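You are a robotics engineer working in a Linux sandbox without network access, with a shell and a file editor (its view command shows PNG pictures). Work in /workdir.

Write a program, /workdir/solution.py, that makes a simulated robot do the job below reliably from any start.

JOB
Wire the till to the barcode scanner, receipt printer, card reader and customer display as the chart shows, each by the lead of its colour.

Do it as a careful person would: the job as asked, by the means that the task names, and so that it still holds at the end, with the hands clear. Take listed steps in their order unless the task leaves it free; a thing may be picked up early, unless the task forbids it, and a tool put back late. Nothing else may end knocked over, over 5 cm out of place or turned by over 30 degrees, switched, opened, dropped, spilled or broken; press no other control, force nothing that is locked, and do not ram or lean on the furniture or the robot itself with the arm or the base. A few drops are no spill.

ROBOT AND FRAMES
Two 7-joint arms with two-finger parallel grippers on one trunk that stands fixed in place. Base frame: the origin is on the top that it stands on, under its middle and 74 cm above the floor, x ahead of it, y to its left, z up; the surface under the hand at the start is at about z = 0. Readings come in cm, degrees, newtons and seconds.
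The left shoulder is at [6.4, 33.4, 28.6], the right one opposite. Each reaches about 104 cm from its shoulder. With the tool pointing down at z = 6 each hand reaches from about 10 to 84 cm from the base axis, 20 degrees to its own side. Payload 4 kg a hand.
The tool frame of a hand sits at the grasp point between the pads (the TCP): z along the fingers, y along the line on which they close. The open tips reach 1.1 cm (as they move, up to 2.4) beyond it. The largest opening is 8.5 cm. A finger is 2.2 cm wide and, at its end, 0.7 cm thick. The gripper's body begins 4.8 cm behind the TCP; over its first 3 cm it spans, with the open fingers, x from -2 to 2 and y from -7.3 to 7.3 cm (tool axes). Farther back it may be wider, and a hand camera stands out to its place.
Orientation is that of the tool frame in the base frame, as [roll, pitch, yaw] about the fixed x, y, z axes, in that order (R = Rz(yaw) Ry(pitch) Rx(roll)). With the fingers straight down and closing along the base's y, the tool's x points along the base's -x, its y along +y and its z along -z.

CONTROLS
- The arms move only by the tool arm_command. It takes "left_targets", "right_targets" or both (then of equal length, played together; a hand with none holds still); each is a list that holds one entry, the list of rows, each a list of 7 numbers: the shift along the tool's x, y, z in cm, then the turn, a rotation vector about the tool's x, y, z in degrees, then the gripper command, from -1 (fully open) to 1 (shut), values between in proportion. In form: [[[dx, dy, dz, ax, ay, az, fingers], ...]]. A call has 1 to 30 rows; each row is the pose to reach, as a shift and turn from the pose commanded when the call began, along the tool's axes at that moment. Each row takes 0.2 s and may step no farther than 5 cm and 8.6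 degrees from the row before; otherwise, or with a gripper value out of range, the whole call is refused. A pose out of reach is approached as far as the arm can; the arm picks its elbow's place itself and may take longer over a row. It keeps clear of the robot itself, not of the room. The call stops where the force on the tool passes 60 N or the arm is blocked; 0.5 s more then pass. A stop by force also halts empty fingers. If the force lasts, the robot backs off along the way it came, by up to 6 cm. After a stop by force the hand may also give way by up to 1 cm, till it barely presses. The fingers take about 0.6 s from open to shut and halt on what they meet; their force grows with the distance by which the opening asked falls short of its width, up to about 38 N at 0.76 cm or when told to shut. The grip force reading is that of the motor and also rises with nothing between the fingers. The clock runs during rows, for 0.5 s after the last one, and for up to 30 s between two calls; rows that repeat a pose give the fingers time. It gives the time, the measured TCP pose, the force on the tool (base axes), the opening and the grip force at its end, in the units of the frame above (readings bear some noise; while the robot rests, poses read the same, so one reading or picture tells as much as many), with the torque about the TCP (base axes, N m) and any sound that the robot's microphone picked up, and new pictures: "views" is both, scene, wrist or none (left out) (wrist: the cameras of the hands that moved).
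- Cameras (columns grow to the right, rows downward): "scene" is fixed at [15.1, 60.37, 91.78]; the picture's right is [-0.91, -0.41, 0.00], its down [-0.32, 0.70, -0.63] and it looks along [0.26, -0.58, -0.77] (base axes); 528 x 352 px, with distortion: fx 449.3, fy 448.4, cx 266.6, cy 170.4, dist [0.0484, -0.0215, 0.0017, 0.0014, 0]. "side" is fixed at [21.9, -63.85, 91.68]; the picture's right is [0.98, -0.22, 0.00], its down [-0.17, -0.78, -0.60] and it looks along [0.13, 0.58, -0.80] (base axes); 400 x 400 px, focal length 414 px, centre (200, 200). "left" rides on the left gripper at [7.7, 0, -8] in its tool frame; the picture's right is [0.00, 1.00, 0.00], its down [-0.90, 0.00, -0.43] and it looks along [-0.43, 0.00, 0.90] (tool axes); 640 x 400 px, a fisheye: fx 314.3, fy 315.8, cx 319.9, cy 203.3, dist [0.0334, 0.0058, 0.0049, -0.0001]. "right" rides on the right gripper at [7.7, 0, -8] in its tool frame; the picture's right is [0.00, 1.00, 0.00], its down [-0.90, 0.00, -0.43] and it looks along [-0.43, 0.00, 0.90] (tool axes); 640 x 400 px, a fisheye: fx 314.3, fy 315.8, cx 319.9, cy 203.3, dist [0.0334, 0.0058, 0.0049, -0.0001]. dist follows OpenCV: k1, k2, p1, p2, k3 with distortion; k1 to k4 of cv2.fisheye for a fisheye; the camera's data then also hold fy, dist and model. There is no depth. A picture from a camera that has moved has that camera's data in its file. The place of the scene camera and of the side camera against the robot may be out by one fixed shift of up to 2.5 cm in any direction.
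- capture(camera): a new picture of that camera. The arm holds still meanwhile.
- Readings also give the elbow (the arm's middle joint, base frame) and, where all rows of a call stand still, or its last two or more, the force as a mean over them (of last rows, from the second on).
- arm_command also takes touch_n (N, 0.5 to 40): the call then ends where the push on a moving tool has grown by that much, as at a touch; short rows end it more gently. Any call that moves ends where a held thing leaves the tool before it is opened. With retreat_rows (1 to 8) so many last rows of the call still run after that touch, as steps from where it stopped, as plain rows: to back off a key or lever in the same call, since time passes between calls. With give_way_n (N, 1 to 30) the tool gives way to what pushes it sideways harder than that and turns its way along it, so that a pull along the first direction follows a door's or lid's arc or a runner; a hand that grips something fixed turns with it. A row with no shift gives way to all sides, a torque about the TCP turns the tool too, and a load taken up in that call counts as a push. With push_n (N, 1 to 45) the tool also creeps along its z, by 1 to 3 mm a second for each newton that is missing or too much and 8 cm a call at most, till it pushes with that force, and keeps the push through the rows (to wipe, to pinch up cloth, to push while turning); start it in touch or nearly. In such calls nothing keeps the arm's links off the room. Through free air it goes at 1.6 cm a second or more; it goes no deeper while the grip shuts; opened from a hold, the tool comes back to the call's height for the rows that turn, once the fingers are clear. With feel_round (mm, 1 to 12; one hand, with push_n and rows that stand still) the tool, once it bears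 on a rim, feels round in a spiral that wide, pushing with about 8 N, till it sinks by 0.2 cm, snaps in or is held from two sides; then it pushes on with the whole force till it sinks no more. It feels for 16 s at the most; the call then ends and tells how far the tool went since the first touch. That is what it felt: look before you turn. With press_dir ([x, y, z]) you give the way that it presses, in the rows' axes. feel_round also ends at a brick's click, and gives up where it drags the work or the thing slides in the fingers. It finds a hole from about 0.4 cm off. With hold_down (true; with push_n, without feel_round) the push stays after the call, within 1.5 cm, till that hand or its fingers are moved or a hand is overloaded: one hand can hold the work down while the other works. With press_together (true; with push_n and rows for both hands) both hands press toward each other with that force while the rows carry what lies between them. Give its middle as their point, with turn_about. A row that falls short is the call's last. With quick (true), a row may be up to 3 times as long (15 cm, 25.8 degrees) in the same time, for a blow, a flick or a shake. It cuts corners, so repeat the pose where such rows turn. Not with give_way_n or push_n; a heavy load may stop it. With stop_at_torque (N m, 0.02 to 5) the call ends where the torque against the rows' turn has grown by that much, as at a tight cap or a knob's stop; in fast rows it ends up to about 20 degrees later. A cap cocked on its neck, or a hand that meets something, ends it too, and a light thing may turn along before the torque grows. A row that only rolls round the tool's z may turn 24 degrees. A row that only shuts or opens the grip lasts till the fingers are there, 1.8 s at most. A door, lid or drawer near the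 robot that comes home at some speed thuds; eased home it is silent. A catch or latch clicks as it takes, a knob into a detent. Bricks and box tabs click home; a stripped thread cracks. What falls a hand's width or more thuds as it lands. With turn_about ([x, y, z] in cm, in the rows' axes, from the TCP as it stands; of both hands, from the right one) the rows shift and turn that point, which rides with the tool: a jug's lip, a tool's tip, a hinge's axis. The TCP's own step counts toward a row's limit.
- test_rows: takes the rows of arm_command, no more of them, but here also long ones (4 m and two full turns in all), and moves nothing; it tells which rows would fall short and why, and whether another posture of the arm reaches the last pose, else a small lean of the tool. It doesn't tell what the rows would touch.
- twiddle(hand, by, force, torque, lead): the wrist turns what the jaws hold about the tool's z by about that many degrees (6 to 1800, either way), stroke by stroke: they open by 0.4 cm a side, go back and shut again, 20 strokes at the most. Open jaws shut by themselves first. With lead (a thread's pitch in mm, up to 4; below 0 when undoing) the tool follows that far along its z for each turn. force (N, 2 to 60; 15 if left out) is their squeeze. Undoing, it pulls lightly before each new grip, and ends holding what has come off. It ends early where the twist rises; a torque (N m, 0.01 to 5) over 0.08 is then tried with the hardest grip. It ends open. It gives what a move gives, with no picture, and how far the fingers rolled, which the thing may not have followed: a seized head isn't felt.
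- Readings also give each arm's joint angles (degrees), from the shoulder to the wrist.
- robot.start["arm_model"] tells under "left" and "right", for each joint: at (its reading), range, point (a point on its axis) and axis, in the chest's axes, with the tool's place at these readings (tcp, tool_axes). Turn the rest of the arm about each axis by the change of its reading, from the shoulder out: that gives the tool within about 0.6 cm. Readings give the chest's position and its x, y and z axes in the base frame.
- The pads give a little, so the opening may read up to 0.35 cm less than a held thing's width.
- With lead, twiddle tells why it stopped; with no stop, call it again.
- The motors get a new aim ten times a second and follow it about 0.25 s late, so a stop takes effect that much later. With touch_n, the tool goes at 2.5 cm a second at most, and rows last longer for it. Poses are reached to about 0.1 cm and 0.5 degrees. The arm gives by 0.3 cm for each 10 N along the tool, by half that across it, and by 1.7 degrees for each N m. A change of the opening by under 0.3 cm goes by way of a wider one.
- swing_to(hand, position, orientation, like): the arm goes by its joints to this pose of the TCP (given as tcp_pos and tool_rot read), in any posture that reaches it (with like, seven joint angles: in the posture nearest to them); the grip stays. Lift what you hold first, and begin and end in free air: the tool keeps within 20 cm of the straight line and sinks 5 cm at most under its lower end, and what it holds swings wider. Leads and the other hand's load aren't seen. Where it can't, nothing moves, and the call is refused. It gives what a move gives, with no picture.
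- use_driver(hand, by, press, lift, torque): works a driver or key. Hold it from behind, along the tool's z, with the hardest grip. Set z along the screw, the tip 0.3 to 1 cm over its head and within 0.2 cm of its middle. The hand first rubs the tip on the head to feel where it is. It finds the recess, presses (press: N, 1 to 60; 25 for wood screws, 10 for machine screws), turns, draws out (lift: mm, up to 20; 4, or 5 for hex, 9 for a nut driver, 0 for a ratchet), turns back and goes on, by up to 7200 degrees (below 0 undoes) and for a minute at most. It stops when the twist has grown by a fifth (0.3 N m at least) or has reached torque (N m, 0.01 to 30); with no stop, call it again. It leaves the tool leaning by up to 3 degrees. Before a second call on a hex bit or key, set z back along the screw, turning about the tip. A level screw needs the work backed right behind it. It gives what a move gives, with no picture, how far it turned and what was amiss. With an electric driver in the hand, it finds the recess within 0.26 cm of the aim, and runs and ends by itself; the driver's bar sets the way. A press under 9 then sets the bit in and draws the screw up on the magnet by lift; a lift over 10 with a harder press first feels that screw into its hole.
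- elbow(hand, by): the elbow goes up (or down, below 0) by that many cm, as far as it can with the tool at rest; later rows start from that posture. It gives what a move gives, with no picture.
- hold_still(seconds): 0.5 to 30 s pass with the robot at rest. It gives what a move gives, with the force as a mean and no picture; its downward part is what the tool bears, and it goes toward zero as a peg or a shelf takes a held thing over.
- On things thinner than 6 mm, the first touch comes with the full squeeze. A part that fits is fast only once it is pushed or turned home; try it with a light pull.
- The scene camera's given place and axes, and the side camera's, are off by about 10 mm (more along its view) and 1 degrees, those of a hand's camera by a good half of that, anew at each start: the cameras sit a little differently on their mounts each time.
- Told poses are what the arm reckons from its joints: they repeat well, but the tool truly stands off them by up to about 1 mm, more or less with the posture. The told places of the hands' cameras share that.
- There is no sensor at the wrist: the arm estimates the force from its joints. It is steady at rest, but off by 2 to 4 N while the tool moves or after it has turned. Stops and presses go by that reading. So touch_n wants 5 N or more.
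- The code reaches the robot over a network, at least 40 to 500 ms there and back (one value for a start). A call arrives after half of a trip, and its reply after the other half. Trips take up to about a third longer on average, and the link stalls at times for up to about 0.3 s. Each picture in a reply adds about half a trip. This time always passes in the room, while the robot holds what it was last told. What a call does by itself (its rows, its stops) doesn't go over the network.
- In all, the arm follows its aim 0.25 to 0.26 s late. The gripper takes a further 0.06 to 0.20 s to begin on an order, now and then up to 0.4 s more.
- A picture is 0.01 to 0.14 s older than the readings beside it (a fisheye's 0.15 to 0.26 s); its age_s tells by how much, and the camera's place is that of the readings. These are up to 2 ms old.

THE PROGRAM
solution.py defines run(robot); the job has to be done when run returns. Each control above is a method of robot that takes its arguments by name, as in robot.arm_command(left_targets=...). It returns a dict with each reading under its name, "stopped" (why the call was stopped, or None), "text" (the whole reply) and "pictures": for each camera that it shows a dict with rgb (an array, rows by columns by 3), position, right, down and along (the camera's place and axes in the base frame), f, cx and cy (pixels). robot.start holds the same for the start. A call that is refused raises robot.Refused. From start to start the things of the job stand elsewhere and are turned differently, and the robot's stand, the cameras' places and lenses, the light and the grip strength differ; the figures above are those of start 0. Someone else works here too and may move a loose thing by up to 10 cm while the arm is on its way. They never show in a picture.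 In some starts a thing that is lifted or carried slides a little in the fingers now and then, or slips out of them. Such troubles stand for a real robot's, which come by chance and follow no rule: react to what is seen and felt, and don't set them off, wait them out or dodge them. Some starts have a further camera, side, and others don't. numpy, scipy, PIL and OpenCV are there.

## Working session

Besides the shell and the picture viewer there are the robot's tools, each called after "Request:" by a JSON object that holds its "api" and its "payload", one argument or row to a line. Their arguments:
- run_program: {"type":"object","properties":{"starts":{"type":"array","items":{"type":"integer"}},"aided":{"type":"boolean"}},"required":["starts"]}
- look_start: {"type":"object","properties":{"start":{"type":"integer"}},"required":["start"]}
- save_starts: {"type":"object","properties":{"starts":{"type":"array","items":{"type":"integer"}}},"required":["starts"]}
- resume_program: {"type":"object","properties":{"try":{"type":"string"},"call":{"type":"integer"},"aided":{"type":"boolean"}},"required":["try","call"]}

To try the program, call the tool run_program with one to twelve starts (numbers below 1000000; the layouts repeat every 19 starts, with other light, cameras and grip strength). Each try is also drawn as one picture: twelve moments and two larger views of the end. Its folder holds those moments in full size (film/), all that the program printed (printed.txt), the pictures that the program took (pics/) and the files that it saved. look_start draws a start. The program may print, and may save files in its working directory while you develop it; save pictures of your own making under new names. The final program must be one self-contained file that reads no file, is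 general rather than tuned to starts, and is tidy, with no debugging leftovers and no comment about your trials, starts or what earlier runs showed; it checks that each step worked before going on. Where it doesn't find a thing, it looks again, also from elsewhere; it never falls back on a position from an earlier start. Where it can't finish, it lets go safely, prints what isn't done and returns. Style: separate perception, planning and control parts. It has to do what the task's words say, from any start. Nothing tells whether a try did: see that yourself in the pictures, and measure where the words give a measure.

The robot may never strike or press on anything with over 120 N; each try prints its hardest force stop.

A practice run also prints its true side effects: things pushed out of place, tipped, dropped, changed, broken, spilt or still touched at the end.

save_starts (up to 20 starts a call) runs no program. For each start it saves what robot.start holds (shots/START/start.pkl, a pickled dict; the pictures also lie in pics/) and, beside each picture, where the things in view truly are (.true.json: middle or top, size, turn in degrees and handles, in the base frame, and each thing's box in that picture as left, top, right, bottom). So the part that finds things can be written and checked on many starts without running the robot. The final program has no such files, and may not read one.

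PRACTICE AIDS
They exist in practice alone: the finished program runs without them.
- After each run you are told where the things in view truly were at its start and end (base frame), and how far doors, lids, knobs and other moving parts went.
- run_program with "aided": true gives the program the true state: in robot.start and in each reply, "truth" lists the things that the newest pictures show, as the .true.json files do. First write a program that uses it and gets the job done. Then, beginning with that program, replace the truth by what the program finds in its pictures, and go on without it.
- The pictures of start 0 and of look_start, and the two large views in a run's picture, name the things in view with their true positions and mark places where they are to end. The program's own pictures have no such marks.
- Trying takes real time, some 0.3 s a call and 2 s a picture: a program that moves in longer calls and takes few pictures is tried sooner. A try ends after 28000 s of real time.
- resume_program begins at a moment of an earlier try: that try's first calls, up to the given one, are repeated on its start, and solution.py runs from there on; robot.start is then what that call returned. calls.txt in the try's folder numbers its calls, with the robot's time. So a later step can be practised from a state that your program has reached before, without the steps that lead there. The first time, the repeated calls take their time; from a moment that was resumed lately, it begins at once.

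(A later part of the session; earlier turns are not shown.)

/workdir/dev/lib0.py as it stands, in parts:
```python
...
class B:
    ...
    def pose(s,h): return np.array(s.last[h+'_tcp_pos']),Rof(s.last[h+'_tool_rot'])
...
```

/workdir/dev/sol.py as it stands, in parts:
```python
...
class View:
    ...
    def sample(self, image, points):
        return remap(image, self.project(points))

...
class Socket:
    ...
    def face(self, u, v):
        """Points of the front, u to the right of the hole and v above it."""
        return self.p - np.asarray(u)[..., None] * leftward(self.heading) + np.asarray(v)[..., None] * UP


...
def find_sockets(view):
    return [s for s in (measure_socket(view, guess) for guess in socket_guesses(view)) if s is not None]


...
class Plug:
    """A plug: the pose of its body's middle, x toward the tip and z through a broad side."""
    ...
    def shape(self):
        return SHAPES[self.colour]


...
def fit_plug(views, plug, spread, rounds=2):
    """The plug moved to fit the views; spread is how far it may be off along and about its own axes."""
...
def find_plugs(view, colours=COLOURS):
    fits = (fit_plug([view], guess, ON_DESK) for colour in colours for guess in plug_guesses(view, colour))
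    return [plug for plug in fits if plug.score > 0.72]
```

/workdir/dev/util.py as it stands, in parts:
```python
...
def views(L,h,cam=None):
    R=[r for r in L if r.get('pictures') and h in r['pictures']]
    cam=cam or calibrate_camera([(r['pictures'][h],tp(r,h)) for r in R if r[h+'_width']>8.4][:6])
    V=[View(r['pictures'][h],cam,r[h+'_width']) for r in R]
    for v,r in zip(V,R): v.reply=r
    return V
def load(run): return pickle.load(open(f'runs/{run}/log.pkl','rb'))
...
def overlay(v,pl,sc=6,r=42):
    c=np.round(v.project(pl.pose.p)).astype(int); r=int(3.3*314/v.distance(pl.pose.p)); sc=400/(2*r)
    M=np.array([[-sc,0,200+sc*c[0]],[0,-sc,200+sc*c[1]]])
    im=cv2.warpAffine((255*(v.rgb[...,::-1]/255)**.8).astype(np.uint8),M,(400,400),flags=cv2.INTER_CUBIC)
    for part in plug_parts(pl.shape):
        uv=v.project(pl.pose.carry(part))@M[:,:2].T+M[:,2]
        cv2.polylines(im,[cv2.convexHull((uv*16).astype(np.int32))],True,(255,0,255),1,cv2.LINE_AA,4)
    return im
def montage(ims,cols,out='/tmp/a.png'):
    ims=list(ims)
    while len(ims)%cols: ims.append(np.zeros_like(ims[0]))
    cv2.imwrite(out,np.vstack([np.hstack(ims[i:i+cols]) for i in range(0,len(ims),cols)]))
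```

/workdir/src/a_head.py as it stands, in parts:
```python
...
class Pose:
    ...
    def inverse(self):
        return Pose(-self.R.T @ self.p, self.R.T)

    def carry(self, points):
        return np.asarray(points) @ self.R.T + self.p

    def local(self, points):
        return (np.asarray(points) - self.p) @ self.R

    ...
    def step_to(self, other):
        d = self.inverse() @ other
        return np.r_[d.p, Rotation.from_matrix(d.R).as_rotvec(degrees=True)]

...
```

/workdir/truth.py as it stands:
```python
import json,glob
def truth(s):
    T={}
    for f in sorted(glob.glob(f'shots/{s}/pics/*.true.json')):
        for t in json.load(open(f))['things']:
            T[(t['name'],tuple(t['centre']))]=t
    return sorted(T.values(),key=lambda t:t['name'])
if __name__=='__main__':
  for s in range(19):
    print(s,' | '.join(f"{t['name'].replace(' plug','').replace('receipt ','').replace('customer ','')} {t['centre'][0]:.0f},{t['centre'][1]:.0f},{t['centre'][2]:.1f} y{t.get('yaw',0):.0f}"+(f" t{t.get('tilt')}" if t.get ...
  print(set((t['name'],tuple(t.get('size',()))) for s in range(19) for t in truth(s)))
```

View /tmp/a.png

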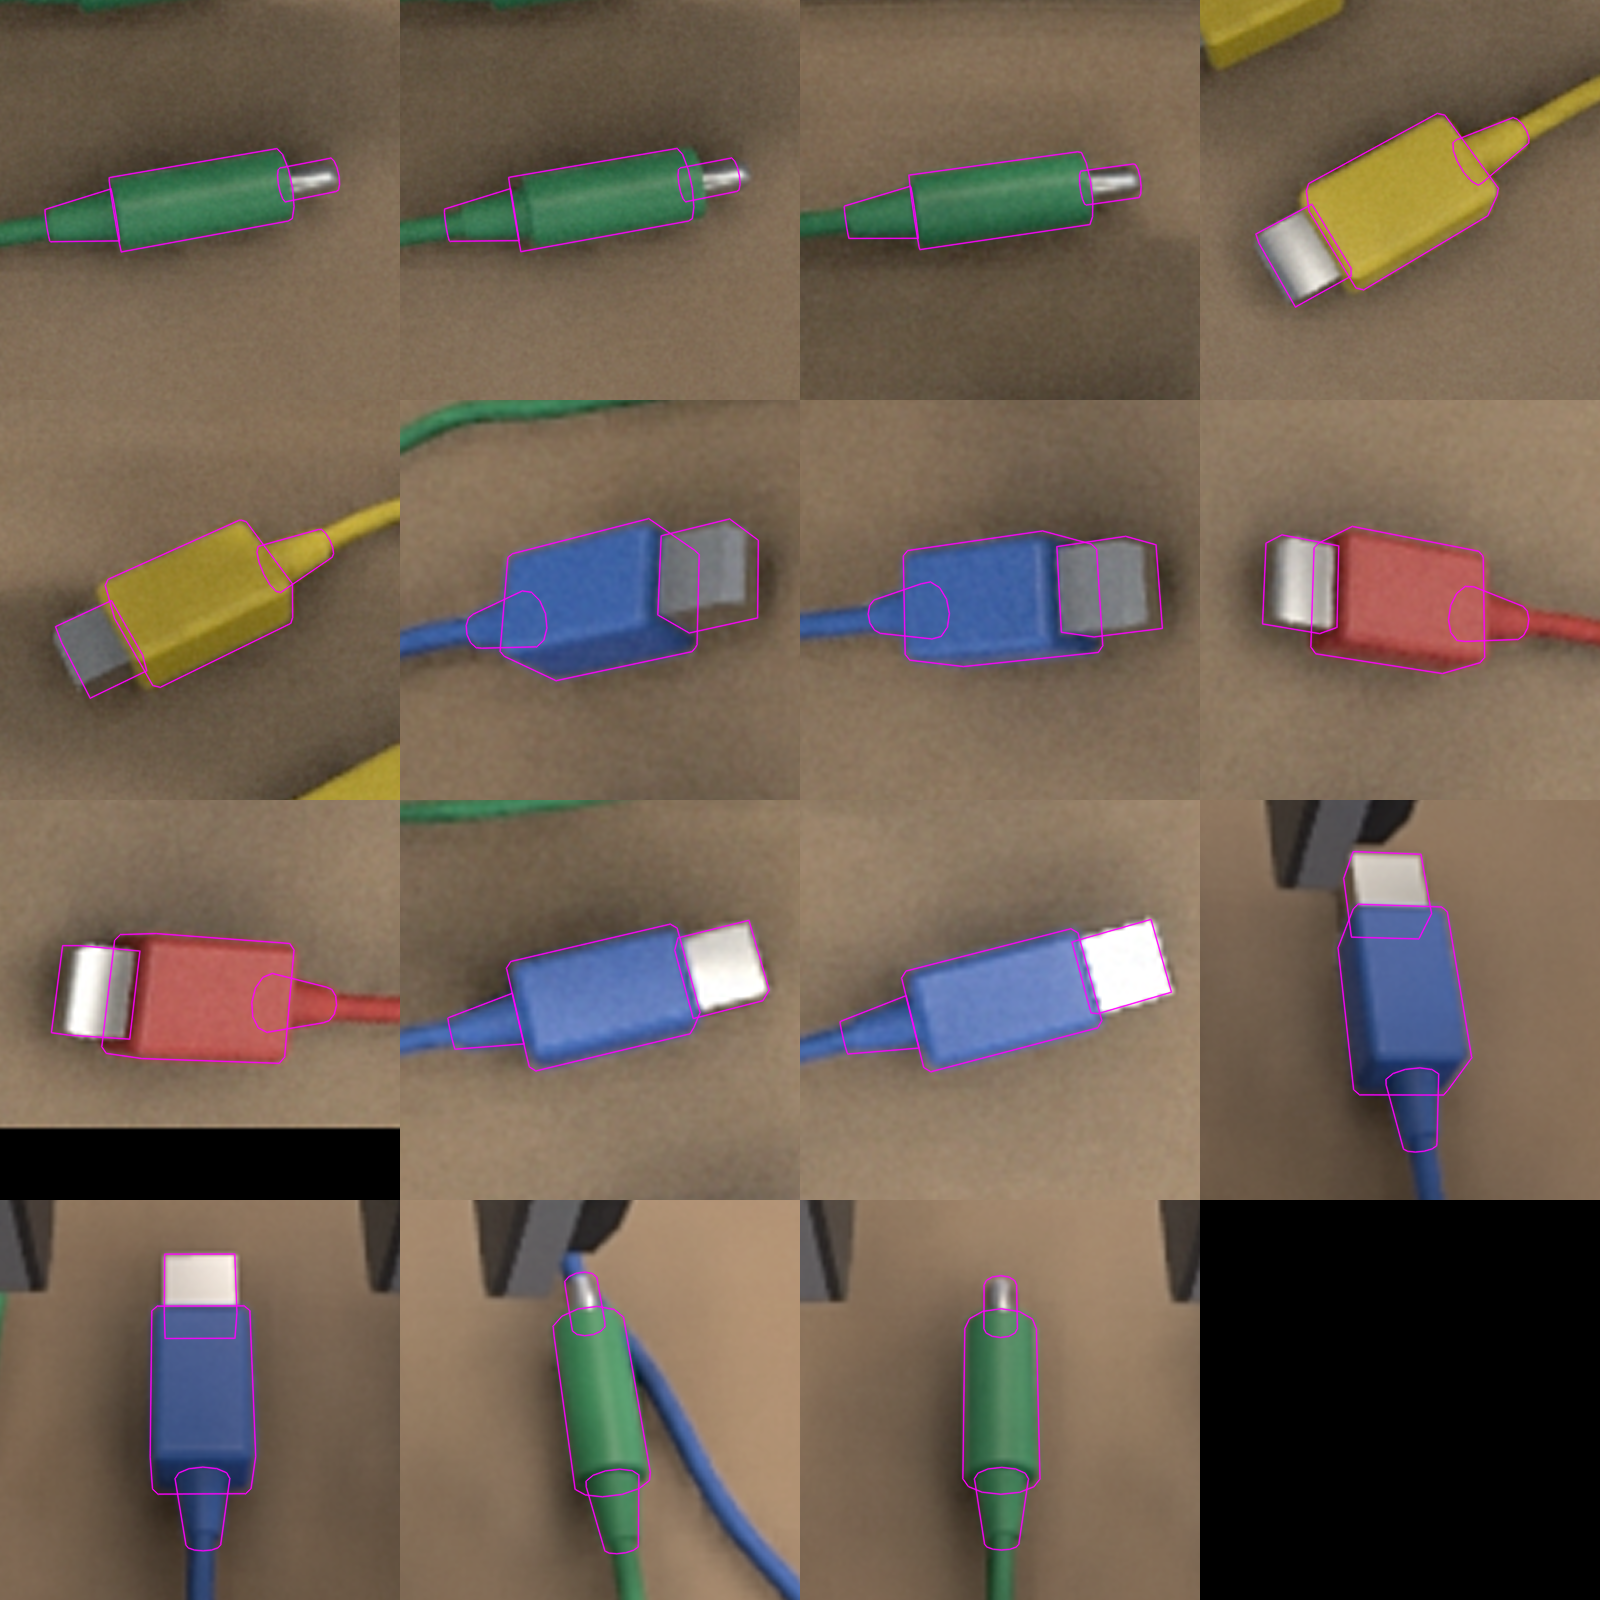

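```bash
cd /workdir; cat > dev/thand.py <<'E'
from util import *
L3=load('003_start0')
W=views(load('006_start0'),'right',views(L3,'right')[0].camera); U=views(load('004_start0'),'left',views(L3,'left')[0].camera)
ims=[]
for c,vs in (('blue',W[0:5]),('green',W[8:13]),('yellow',U[0:1]+U[2:8])):
    pl=min(find_plugs(vs[0],[c]),key=lambda p:np.linalg.norm(p.pose.p[:2]-vs[0].tool.p[:2]))
    rel=vs[1].tool.inverse()@pl.pose; print(c,rel.p.round(2))
    for v in vs[1:]:
        t=time.time(); g=Plug(c,v.tool@rel); f=fit_plug([v],g,(0.5,0.1,0.3,0,8,2))
        d=g.pose.step_to(f.pose); tip=g.pose.local(f.pose.carry([2.5,0,0]))-[2.5,0,0]
        print(d.round(2),'tip',tip.round(2),round(f.score,2),f'{time.time()-t:.2f}s', 'chroma along',[tuple(v.sample(v.chroma,g.pose.carry([[x,0,pl.shape.height/2]]))[0].round(2).tolist()) for x in (-1,0,1.1,1.8)])
        ims.append(overlay(v,f))
montage(ims[:16],4)
print(W[0].camera.desk,U[0].camera.desk)
E
python dev/thand.py
```

```text
blue [-0.01 -0.03  1.85]
[ 0.35  0.04 -0.53 -0.   -5.35  0.34] tip [ 0.34  0.06 -0.29] 0.77 0.28s chroma along [(-0.4099999964237213, 0.6800000071525574), (-0.2800000011920929, 0.5299999713897705), (-0.3199999928474426, 0.5799999833106995), (-0.17000000178813934, 0.20000000298023224)]
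[ 0.27  0.02 -0.3  -0.   -7.17 -0.74] tip [ 0.25 -0.01  0.01] 0.95 0.26s chroma along [(-0.699999988079071, 0.8500000238418579), (-0.6200000047683716, 0.8100000023841858), (-0.5199999809265137, 0.7799999713897705), (-0.20000000298023224, 0.28999999165534973)]
[ 0.25  0.03 -0.28 -0.   -8.93 -0.48] tip [0.22 0.   0.1 ] 0.97 0.28s chroma along [(-0.7099999785423279, 0.8399999737739563), (-0.6399999856948853, 0.8199999928474426), (-0.5699999928474426, 0.7699999809265137), (-0.20000000298023224, 0.2800000011920929)]
[ 0.18 -0.   -0.16 -0.   -7.96 -1.27] tip [ 0.15 -0.06  0.18] 0.79 0.22s chroma along [(-0.7799999713897705, 0.8500000238418579), (-0.7099999785423279, 0.8299999833106995), (-0.7099999785423279, 0.8299999833106995), (-0.28999999165534973, 0.4099999964237213)]
green [-0.18 -0.01  1.94]
[ 0.11 -0.02 -0.14  0.   -5.67  0.01] tip [ 0.1  -0.02  0.11] 0.95 0.21s chroma along [(-0.6800000071525574, -0.10000000149011612), (-0.47999998927116394, -0.009999999776482582), (-0.5099999904632568, -0.009999999776482582), (-0.20000000298023224, 0.28999999165534973)]
[  0.24  -0.03  -0.22  -0.   -15.03  -0.27] tip [ 0.15 -0.05  0.43] 0.94 0.23s chroma along [(-1.1200000047683716, -0.2199999988079071), (-0.7900000214576721, -0.03999999910593033), (-0.9300000071525574, -0.14000000059604645), (-0.20999999344348907, 0.27000001072883606)]
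[  0.21  -0.04  -0.2   -0.   -13.6   -0.79] tip [ 0.14 -0.08  0.39] 0.95 0.24s chroma along [(-1.1399999856948853, -0.20999999344348907), (-0.8199999928474426, -0.07999999821186066), (-0.9300000071525574, -0.14000000059604645), (-0.1899999976158142, 0.25)]
[ 0.13 -0.01 -0.1  -0.   -9.8   0.19] tip [ 0.1  -0.    0.33] 0.96 0.23s chroma along [(-1.1200000047683716, -0.2199999988079071), (-0.9800000190734863, -0.15000000596046448), (-0.9800000190734863, -0.18000000715255737), (-0.3199999928474426, 0.2800000011920929)]
yellow [-0.21 -0.05  1.96]
[-0.13  0.04  0.05 -0.   -7.85  0.46] tip [-0.16  0.06  0.39] 0.94 0.16s chroma along [(-0.03999999910593033, -0.6299999952316284), (-0.03999999910593033, -0.3799999952316284), (-0.03999999910593033, -0.36000001430511475), (-0.20000000298023224, 0.28999999165534973)]
[-0.01  0.04 -0.02 -0.   -3.4  -0.03] tip [-0.01  0.04  0.12] 0.96 0.10s chroma along [(-0.03999999910593033, -0.5899999737739563), (-0.03999999910593033, -0.38999998569488525), (-0.05000000074505806, -0.3799999952316284), (-0.1899999976158142, 0.3100000023841858)]
[-0.1  -0.    0.1  -0.   -9.15 -0.28] tip [-0.13 -0.02  0.5 ] 0.98 0.12s chroma along [(-0.009999999776482582, -0.9399999976158142), (-0.019999999552965164, -0.8299999833106995), (-0.029999999329447746, -0.7900000214576721), (-0.23000000417232513, 0.2800000011920929)]
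[-0.13  0.01  0.14 -0.   -8.58  0.08] tip [-0.16  0.01  0.52] 0.97 0.13s chroma along [(-0.019999999552965164, -0.9900000095367432), (-0.019999999552965164, -0.9800000190734863), (-0.019999999552965164, -0.8999999761581421), (-0.20999999344348907, 0.3100000023841858)]
[-1.500e-01  1.000e-02  1.600e-01 -0.000e+00 -1.047e+01  1.300e-01] tip [-0.2   0.02  0.61] 0.97 0.16s chroma along [(0.019999999552965164, -1.090000033378601), (0.019999999552965164, -1.0299999713897705), (-0.019999999552965164, -0.9100000262260437), (-0.2800000011920929, 0.27000001072883606)]
[-0.16  0.    0.19 -0.   -8.98 -0.2 ] tip [-0.19 -0.01  0.58] 0.94 0.13s chroma along [(-0.009999999776482582, -1.0399999618530273), (-0.0, -0.9700000286102295), (0.0, -1.0), (-0.23999999463558197, 0.28999999165534973)]
[ 0.21861601 -0.2533698 ] [ 0.18893099 -0.25765085]
```

View /tmp/a.png

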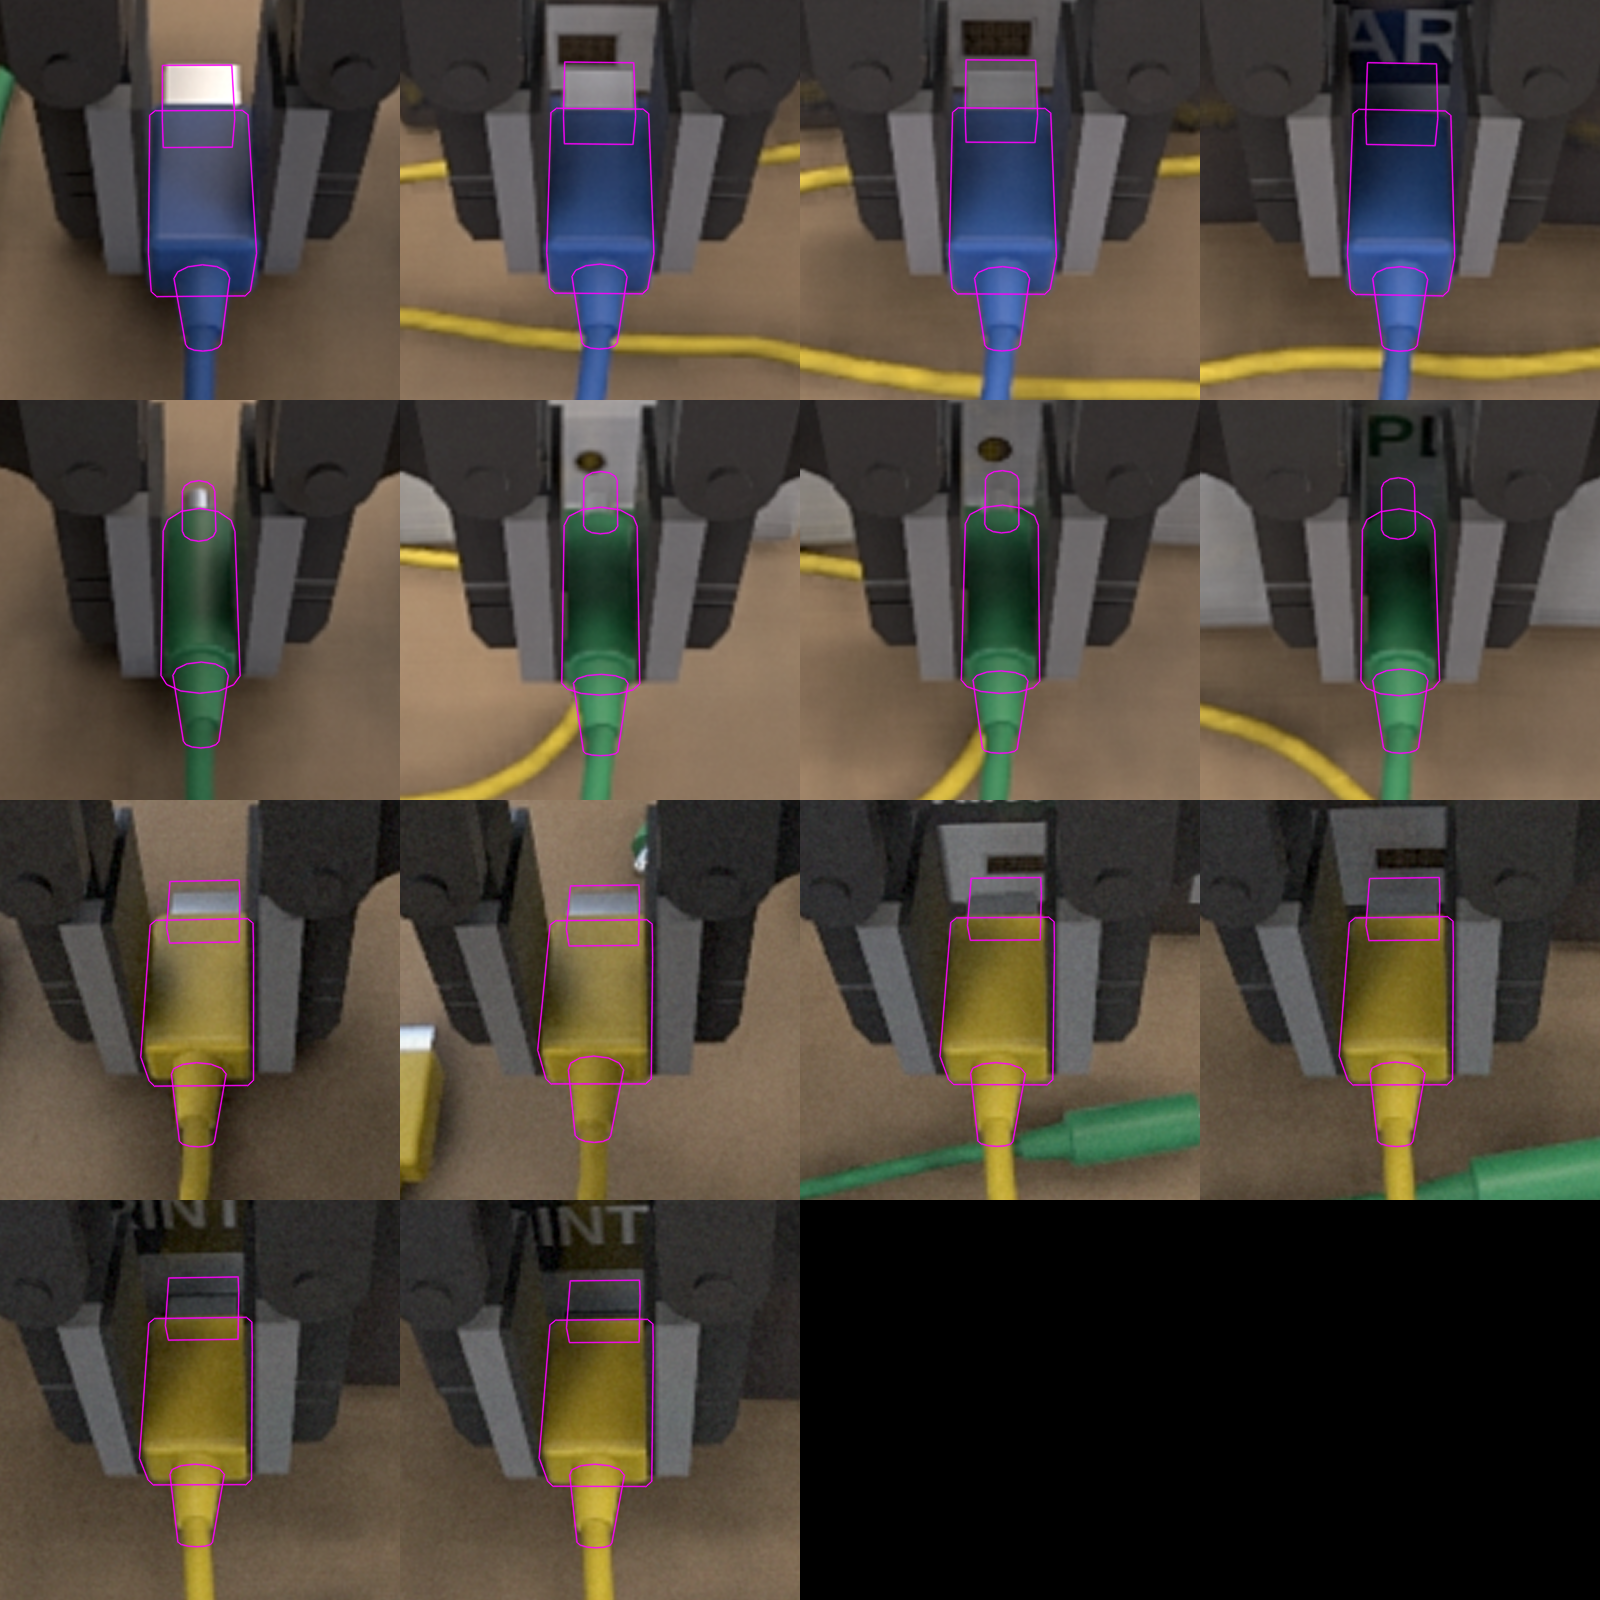

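```bash
cd /workdir; cat > dev/dist.py <<'E'
import sys; sys.path[:0]=['.']
from truth import *
import numpy as np
for s in range(19):
    T=truth(s); D=[t for t in T if not any(k in t['name'] for k in ('plug','lead','roll','chart'))]
    if s==0:
        for t in D: print(t)
    out=[]
    for p in T:
        if 'plug' not in p['name']: continue
        best=(99,)
        for d in D:
            a=np.radians(d['yaw']); v=np.array(p['centre'][:2])-d['centre'][:2]
            l=np.array([v@[np.cos(a),np.sin(a)],v@[-np.sin(a),np.cos(a)]])
            best=min(best,(np.linalg.norm(np.maximum(abs(l)-np.array(d['size'][:2])/2,0)),d['name']))
        if best[0]<7: out.append(f"{p['name'][0]} {best[0]:.1f} {best[1][-7:]} h{p['yaw']+90:.0f}")
    print(s,[t['name'] for t in D if 'till' in t['name']],out)
E
python dev/dist.py; cat runs/006_start0/calls.txt | head -20
```

```text
{'name': 'card reader', 'centre': [47.0, -31.4, 4.0], 'size': [9.5, 13.0, 8.0], 'yaw': -93.0, 'tilt': 0, 'foot_top_z': [0.0, 8.0], 'box': [241, 285, 310, 342]}
{'name': 'customer display', 'centre': [47.0, -43.8, 7.3], 'size': [10.5, 13.0, 14.5], 'yaw': -89.0, 'tilt': 0, 'foot_top_z': [0.0, 14.5], 'box': [254, 320, 342, 400]}
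{'name': 'receipt printer', 'centre': [49.5, 12.5, 4.7], 'size': [12.5, 13.0, 9.4], 'yaw': -90.0, 'tilt': 0, 'foot_top_z': [0.0, 9.4], 'box': [208, 137, 262, 194]}
0 [] []
1 [] []
2 ['till'] ['g 4.4 till h253', 'y 3.4 till h67']
3 ['till'] ['b 4.9 printer h-82', 'y 2.5 till h88']
4 ['till'] ['g 4.3 till h-42', 'y 6.0  reader h82']
5 [] []
6 ['till'] ['y 5.0  reader h57']
7 ['till'] []
8 ['till'] ['y 4.1  reader h103']
9 ['till'] []
10 [] []
11 ['till'] ['g 4.2 printer h-72', 'y 5.1 till h106']
12 ['till'] ['g 4.3 printer h-68', 'y 2.5 till h81']
13 [] []
14 ['till'] []
15 ['till'] ['y 4.8 till h113']
16 [] ['g 4.1 printer h257']
17 [] ['g 6.9 printer h264']
18 [] []
1 2.1 s arm_command
2 12.8 s swing_to
3 14.3 s arm_command
4 16.1 s arm_command
5 17.3 s arm_command
6 18.9 s arm_command
7 23.5 s arm_command
8 25.3 s arm_command
9 27.8 s arm_command
10 30.3 s arm_command
11 31.7 s arm_command
12 33.1 s arm_command
13 34.5 s arm_command
14 36.6 s arm_command
15 41.0 s swing_to
16 42.5 s arm_command
17 44.3 s arm_command
18 45.5 s arm_command
19 47.1 s arm_command
20 52.3 s arm_command
```

```bash
cd /workdir; python -c "
from truth import *
print(set((t['name'],tuple(t.get('size',()))) for s in range(19) for t in truth(s) if 'lead' not in t['name']))"
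cat > dev/face.py <<'E'
from util import *
L=load('003_start0'); V=views(L,'left'); W=views(L,'right')
ims=[]
for v,p in ((V[8],(42.9,-9.5)),(V[23],(43,12.5)),(V[26],(42,26)),(W[0],(40.4,-43.9)),(W[1],(40.4,-31.05))):
    S=find_sockets(v); s=min(S,key=lambda s:np.linalg.norm(s.p[:2]-p)); print(s.p,s.heading)
    if s.stripe is None: s=replace(s,p=np.array([42.9,-10,2.8]))
    u,w=np.meshgrid(np.arange(-16,16,.04),np.arange(7.2,-3.6,-.04))
    im=(255*(v.sample(v.rgb,s.face(u,w))[...,::-1]/255)**.7).astype(np.uint8).copy()
    for z in range(0,10,2): cv2.putText(im,f'-{z}',(0,int((10-z)/.04)+4),0,.4,(0,255,255))
    for y in range(-14,15,2): cv2.putText(im,f'|{y}',(int((y+16)/.04)-1,262),0,.4,(0,255,255))
    cv2.line(im,(30,100),(800,100),(255,0,255))
    ims.append(im)
montage(ims,2)
E
python dev/face.py; python -c "
import pickle
L=pickle.load(open('runs/006_start0/log.pkl','rb'));print(L[1]['text']);print(L[9]['text']); print(L[9].keys())"
```

```text
{('receipt printer', (12.5, 13.0, 9.4)), ('customer display', (10.5, 13.0, 14.5)), ('wiring chart', (42.0, 19.3, 26.5)), ('yellow plug', (1.7, 1.1, 4.7)), ('red plug', (1.7, 1.1, 4.7)), ('green plug', (1.2, 1.2, 4.8)), ('card reader', (9.5, 13.0, 8.0)), ('blue plug', (1.6, 1.4, 5.1)), ('till', (25.0, 13.0, 19.3)), ('till roll', (8.0, 6.6, 6.6)), ('barcode scanner', (8.5, 13.0, 13.1))}
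[43.0318279  -7.18025406  2.77255467] -0.3062218454823335
[42.93012872 12.47441452  2.77683772] 0.1009106419580642
[40.13596988 26.18645801  2.77753789] 5.324669490922463
[ 40.44951225 -43.76587825   2.78472827] 1.0681430418978197
[ 40.50654976 -30.95150509   2.78831196] -3.3590405998775243
time: 12.8
left_tcp_pos: [41.99, 25.03, 35.02]
left_tool_rot: [180.0, 0.0, 180.0]
left_contact_force: [-0.1, -0.2, 0.2]
left_moment: [0.17, -0.05, 0.01]
left_width: 8.53
left_finger_force: 0.0
left_joint angles: [20.0, 7.6, 8.9, 90.3, -1.2, 82.2, 169.1]
left_elbow: [11.5, 31.58, 70.32]
right_tcp_pos: [27.28, 3.74, 15.59]
right_tool_rot: [-179.9, 0.1, 102.9]
right_contact_force: [1.8, -2.1, 0.1]
right_moment: [0.23, 0.45, 0.17]
right_width: 8.53
right_finger_force: 0.0
right_joint angles: [71.9, 26.0, 17.0, 104.1, -9.4, 51.4, 52.3]
right_elbow: [12.31, -15.51, 66.31]
chest position: [0.02, -0.02, 28.59]
chest axes: [[1.0, 0.0, 0.0], [0.0, 1.0, 0.0], [0.0, 0.0, 1.0]]
time: 30.3
left_tcp_pos: [41.99, 25.03, 35.02]
left_tool_rot: [180.0, 0.0, 180.0]
left_contact_force: [-0.1, -0.2, 0.4]
left_mean force: [0.11, -0.2, 0.63]
left_moment: [0.15, -0.02, 0.08]
left_width: 8.53
left_finger_force: 0.0
left_joint angles: [20.0, 7.6, 8.9, 90.3, -1.2, 82.2, 169.1]
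left_elbow: [11.5, 31.58, 70.32]
right_tcp_pos: [41.13, -31.11, 4.63]
right_tool_rot: [-179.9, -0.4, 177.2]
right_contact_force: [-7.8, -1.0, 1.4]
right_mean force: [-6.77, -0.89, 0.96]
right_moment: [0.16, -0.09, 0.17]
right_width: 1.59
right_finger_force: 37.9
right_joint angles: [-8.1, 33.4, -14.9, 123.0, 18.8, 26.2, 155.7]
right_elbow: [28.7, -36.8, 63.81]
right joints allow a turn about the tool's z of: [360.0, -70.0]
chest position: [0.02, -0.02, 28.59]
chest axes: [[1.0, 0.0, 0.0], [0.0, 1.0, 0.0], [0.0, 0.0, 1.0]]
heard: snap
dict_keys(['stopped', 'text', 'time', 'left_tcp_pos', 'left_tool_rot', 'left_contact_force', 'left_mean force', 'left_moment', 'left_width', 'left_finger_force', 'left_joint angles', 'left_elbow', 'right_tcp_pos', 'right_tool_rot', 'right_contact_force', 'right_mean force', 'right_moment', 'right_width', 'right_finger_force', 'right_joint angles', 'right_elbow', "right joints allow a turn about the tool's z of", 'chest position', 'chest axes', 'heard', 'truth', 'pictures'])
```

View /tmp/a.png

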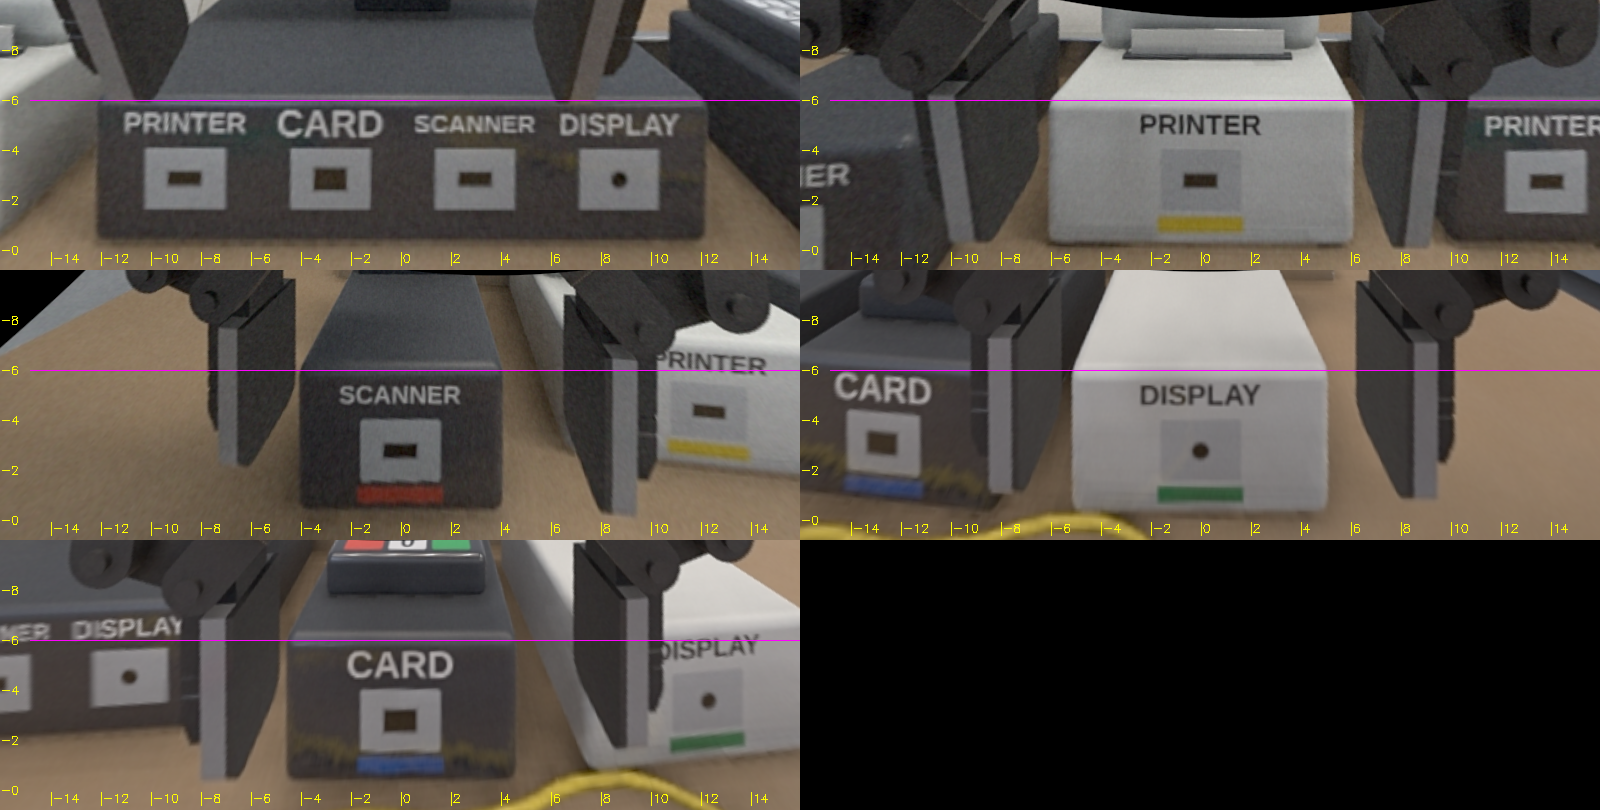

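```bash
cd /workdir; python - <<'E'
import pickle,numpy as np
for s in range(19):
    r=pickle.load(open(f'shots/{s}/start.pkl','rb'))
    m=r['arm_model']['left']
    if s==0: print(m); print(r.keys())
    print(s,r['chest position'],np.round(r['chest axes'][0],3),r['left_tcp_pos'],r['left_tool_rot'],r['right_tcp_pos'],r['right_tool_rot'],r['left_joint angles'][6],r['right_joint angles'][6])
E
df -h /workdir | tail -1; cat runs/006_start0/printed.txt | tail -5; python -c "
import pickle
L=pickle.load(open('runs/006_start0/log.pkl','rb'));print(L[9]['heard'],L[9]['truth'][:3])"
```

```text
{'at': [40.73, 12.76, 0.76, 76.73, -0.17, 90.54, 139.99], 'range': [[-175.0, 175.0], [-126.0, 126.0], [-175.0, 175.0], [2.0, 145.0], [-175.0, 175.0], [-117.0, 117.0], [-175.0, 175.0]], 'point': [[6.0, 33.0, -12.83], [6.35, 33.41, 0.0], [10.29, 30.86, 20.52], [13.4, 27.34, 41.04], [28.96, 13.46, 41.22], [37.06, 6.64, 41.32], [37.05, 6.63, 24.57]], 'axis': [[0.0, 0.0, -1.0], [0.6525, 0.7578, 0.0], [0.1673, -0.1441, 0.9753], [0.6426, 0.7662, 0.0029], [0.7661, -0.6426, 0.009], [0.6427, 0.7662, 0.0], [-0.0002, 0.0002, -1.0]], 'slides': [False, False, False, False, False, False, False], 'tcp': [37.04, 6.63, 10.37], 'tool_axes': [[-1.0, -0.0003, 0.0002], [-0.0003, 1.0, 0.0002], [-0.0002, 0.0002, -1.0]]}
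dict_keys(['stopped', 'text', 'time', 'left_tcp_pos', 'left_tool_rot', 'left_contact_force', 'left_moment', 'left_width', 'left_finger_force', 'left_joint angles', 'left_elbow', 'right_tcp_pos', 'right_tool_rot', 'right_contact_force', 'right_moment', 'right_width', 'right_finger_force', 'right_joint angles', 'right_elbow', 'chest position', 'chest axes', 'pictures', 'arm_model'])
0 [0.02, -0.02, 28.59] [ 1. -0.  0.] [37.04, 6.64, 38.96] [180.0, 0.0, 180.0] [53.35, -44.54, 28.76] [180.0, 0.1, 180.0] 140.0 -144.1
1 [-0.01, -0.0, 28.57] [1. 0. 0.] [44.28, 31.52, 29.26] [-180.0, 0.1, 180.0] [45.28, -8.01, 28.88] [180.0, 0.0, -180.0] 147.0 138.0
2 [0.01, -0.02, 28.56] [1. 0. 0.] [40.23, 51.65, 37.83] [180.0, 0.0, 180.0] [37.44, 3.34, 28.1] [179.9, 0.0, 180.0] -146.2 131.3
3 [-0.02, 0.0, 28.58] [ 1. -0.  0.] [44.19, 31.69, 33.05] [-180.0, 0.0, 180.0] [36.95, -6.9, 36.6] [180.0, 0.0, -179.9] 144.8 137.2
4 [0.01, -0.01, 28.59] [1. 0. 0.] [44.96, 9.6, 31.27] [-180.0, 0.0, -180.0] [37.56, -26.54, 34.37] [180.0, 0.1, -180.0] 141.8 131.0
5 [0.01, -0.02, 28.59] [ 1. -0.  0.] [46.84, 41.65, 31.85] [180.0, 0.0, 179.9] [45.12, -8.87, 29.61] [180.0, 0.1, -180.0] -141.4 138.5
6 [-0.01, -0.02, 28.58] [1. 0. 0.] [43.38, 45.26, 35.83] [-180.0, 0.1, -180.0] [37.47, 3.32, 25.95] [-180.0, 0.0, -180.0] -147.8 130.2
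7 [-0.01, 0.01, 28.57] [ 1. -0.  0.] [42.64, 33.75, 31.0] [180.0, 0.1, 180.0] [37.59, -1.82, 36.6] [-180.0, 0.0, 179.9] 146.8 135.4
8 [-0.0, -0.0, 28.59] [ 1. -0.  0.] [33.95, 16.29, 37.15] [-180.0, 0.0, 180.0] [44.56, -11.42, 33.25] [180.0, 0.0, 179.9] 148.7 143.2
9 [-0.01, -0.0, 28.58] [ 1. -0.  0.] [35.72, 11.79, 36.66] [180.0, 0.0, 180.0] [48.69, -24.17, 27.95] [180.0, 0.1, 179.9] 141.2 143.4
10 [0.0, -0.03, 28.59] [ 1. -0.  0.] [45.5, 35.55, 33.79] [180.0, -0.1, 179.9] [45.38, -7.4, 36.74] [179.9, 0.0, 179.8] -156.3 142.2
11 [-0.01, 0.02, 28.59] [ 1. -0.  0.] [44.51, 44.14, 35.98] [180.0, 0.0, 180.0] [37.36, -4.41, 31.66] [180.0, 0.0, 180.0] -158.9 135.3
12 [-0.0, -0.0, 28.58] [ 1. -0.  0.] [42.71, 33.68, 31.12] [180.0, 0.1, -179.9] [36.86, -7.59, 34.17] [-180.0, 0.0, 179.9] 134.5 137.6
13 [0.0, 0.01, 28.6] [ 1. -0.  0.] [47.32, 46.68, 36.01] [-179.8, 0.3, -179.9] [36.82, -7.82, 36.21] [179.9, 0.0, -179.9] -141.9 138.0
14 [0.0, 0.0, 28.59] [1. 0. 0.] [39.41, 47.04, 33.12] [-180.0, 0.0, -180.0] [37.59, 1.3, 30.98] [180.0, 0.0, 180.0] -147.9 132.9
15 [0.01, 0.01, 28.58] [ 1. -0.  0.] [42.67, 33.65, 35.63] [180.0, 0.1, -180.0] [37.42, -3.87, 30.23] [180.0, 0.0, 179.9] 131.2 135.2
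16 [-0.01, 0.0, 28.59] [ 1. -0.  0.] [44.52, 44.09, 29.12] [180.0, -0.1, 179.9] [45.72, -4.98, 36.49] [179.9, 0.1, -180.0] -155.1 140.2
17 [0.02, 0.0, 28.6] [ 1. -0.  0.] [40.05, 36.81, 29.15] [-179.9, 0.1, 180.0] [37.34, -4.47, 37.73] [-180.0, -0.1, 179.9] 130.9 137.8
18 [-0.0, 0.01, 28.6] [ 1. -0.  0.] [47.33, 36.62, 32.9] [180.0, 0.0, -180.0] [37.32, -4.85, 34.29] [-180.0, 0.0, 179.9] 135.0 136.3
/dev/vda        252G  1.6G   80G   2% /
push 59.3 [40.56, -43.97, 4.73] [-180.0, -0.5, -179.0] F [-7.3, -1.1, -0.3] M [-0.04, -0.07, 0.01] w 1.19 37.6  ['heard: snap']
[('customer display', [48.7, -43.8, 7.3], -89.0), ('card reader', [49.1, -31.6, 4.0], -93.0)]
still 60.7 [40.56, -43.97, 4.73] [-180.0, -0.5, -179.0] F [-7.1, -1.4, 0.0] M [0.0, 0.0, 0.01] w 1.19 37.7  
open 62.1 [40.56, -43.97, 4.73] [-180.0, -0.5, -179.0] F [-0.7, -0.8, -2.3] M [0.01, -0.06, -0.02] w 3.05 0.1  
away 63.5 [39.86, -43.95, 12.77] [179.9, 0.0, -179.0] F [0.9, -2.4, -2.3] M [0.34, 0.13, 0.03] w 3.05 0.1  
snap [{'name': 'red lead', 'centre': [18.8, -37.7, 0.3], 'corners': [[17.5, -50.4, 0.2], [24.4, -24.1, 0.5], [19.8, -23.0, 0.5], [14.7, -50.0, 0.2]], 'top_z': 0.6}, {'name': 'red plug', 'centre': [24.9, -22.0, 0.6], 'size': [1.7, 1.1, 4.7], 'yaw': -13.0, 'tilt': 90, 'foot_top_z': [0.0, 1.1]}, {'name': 'red plug', 'centre': [20.3, -20.9, 0.6], 'size': [1.7, 1.1, 4.7], 'yaw': -13.0, 'tilt': 90, 'foot_top_z': [0.0, 1.1]}]
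```

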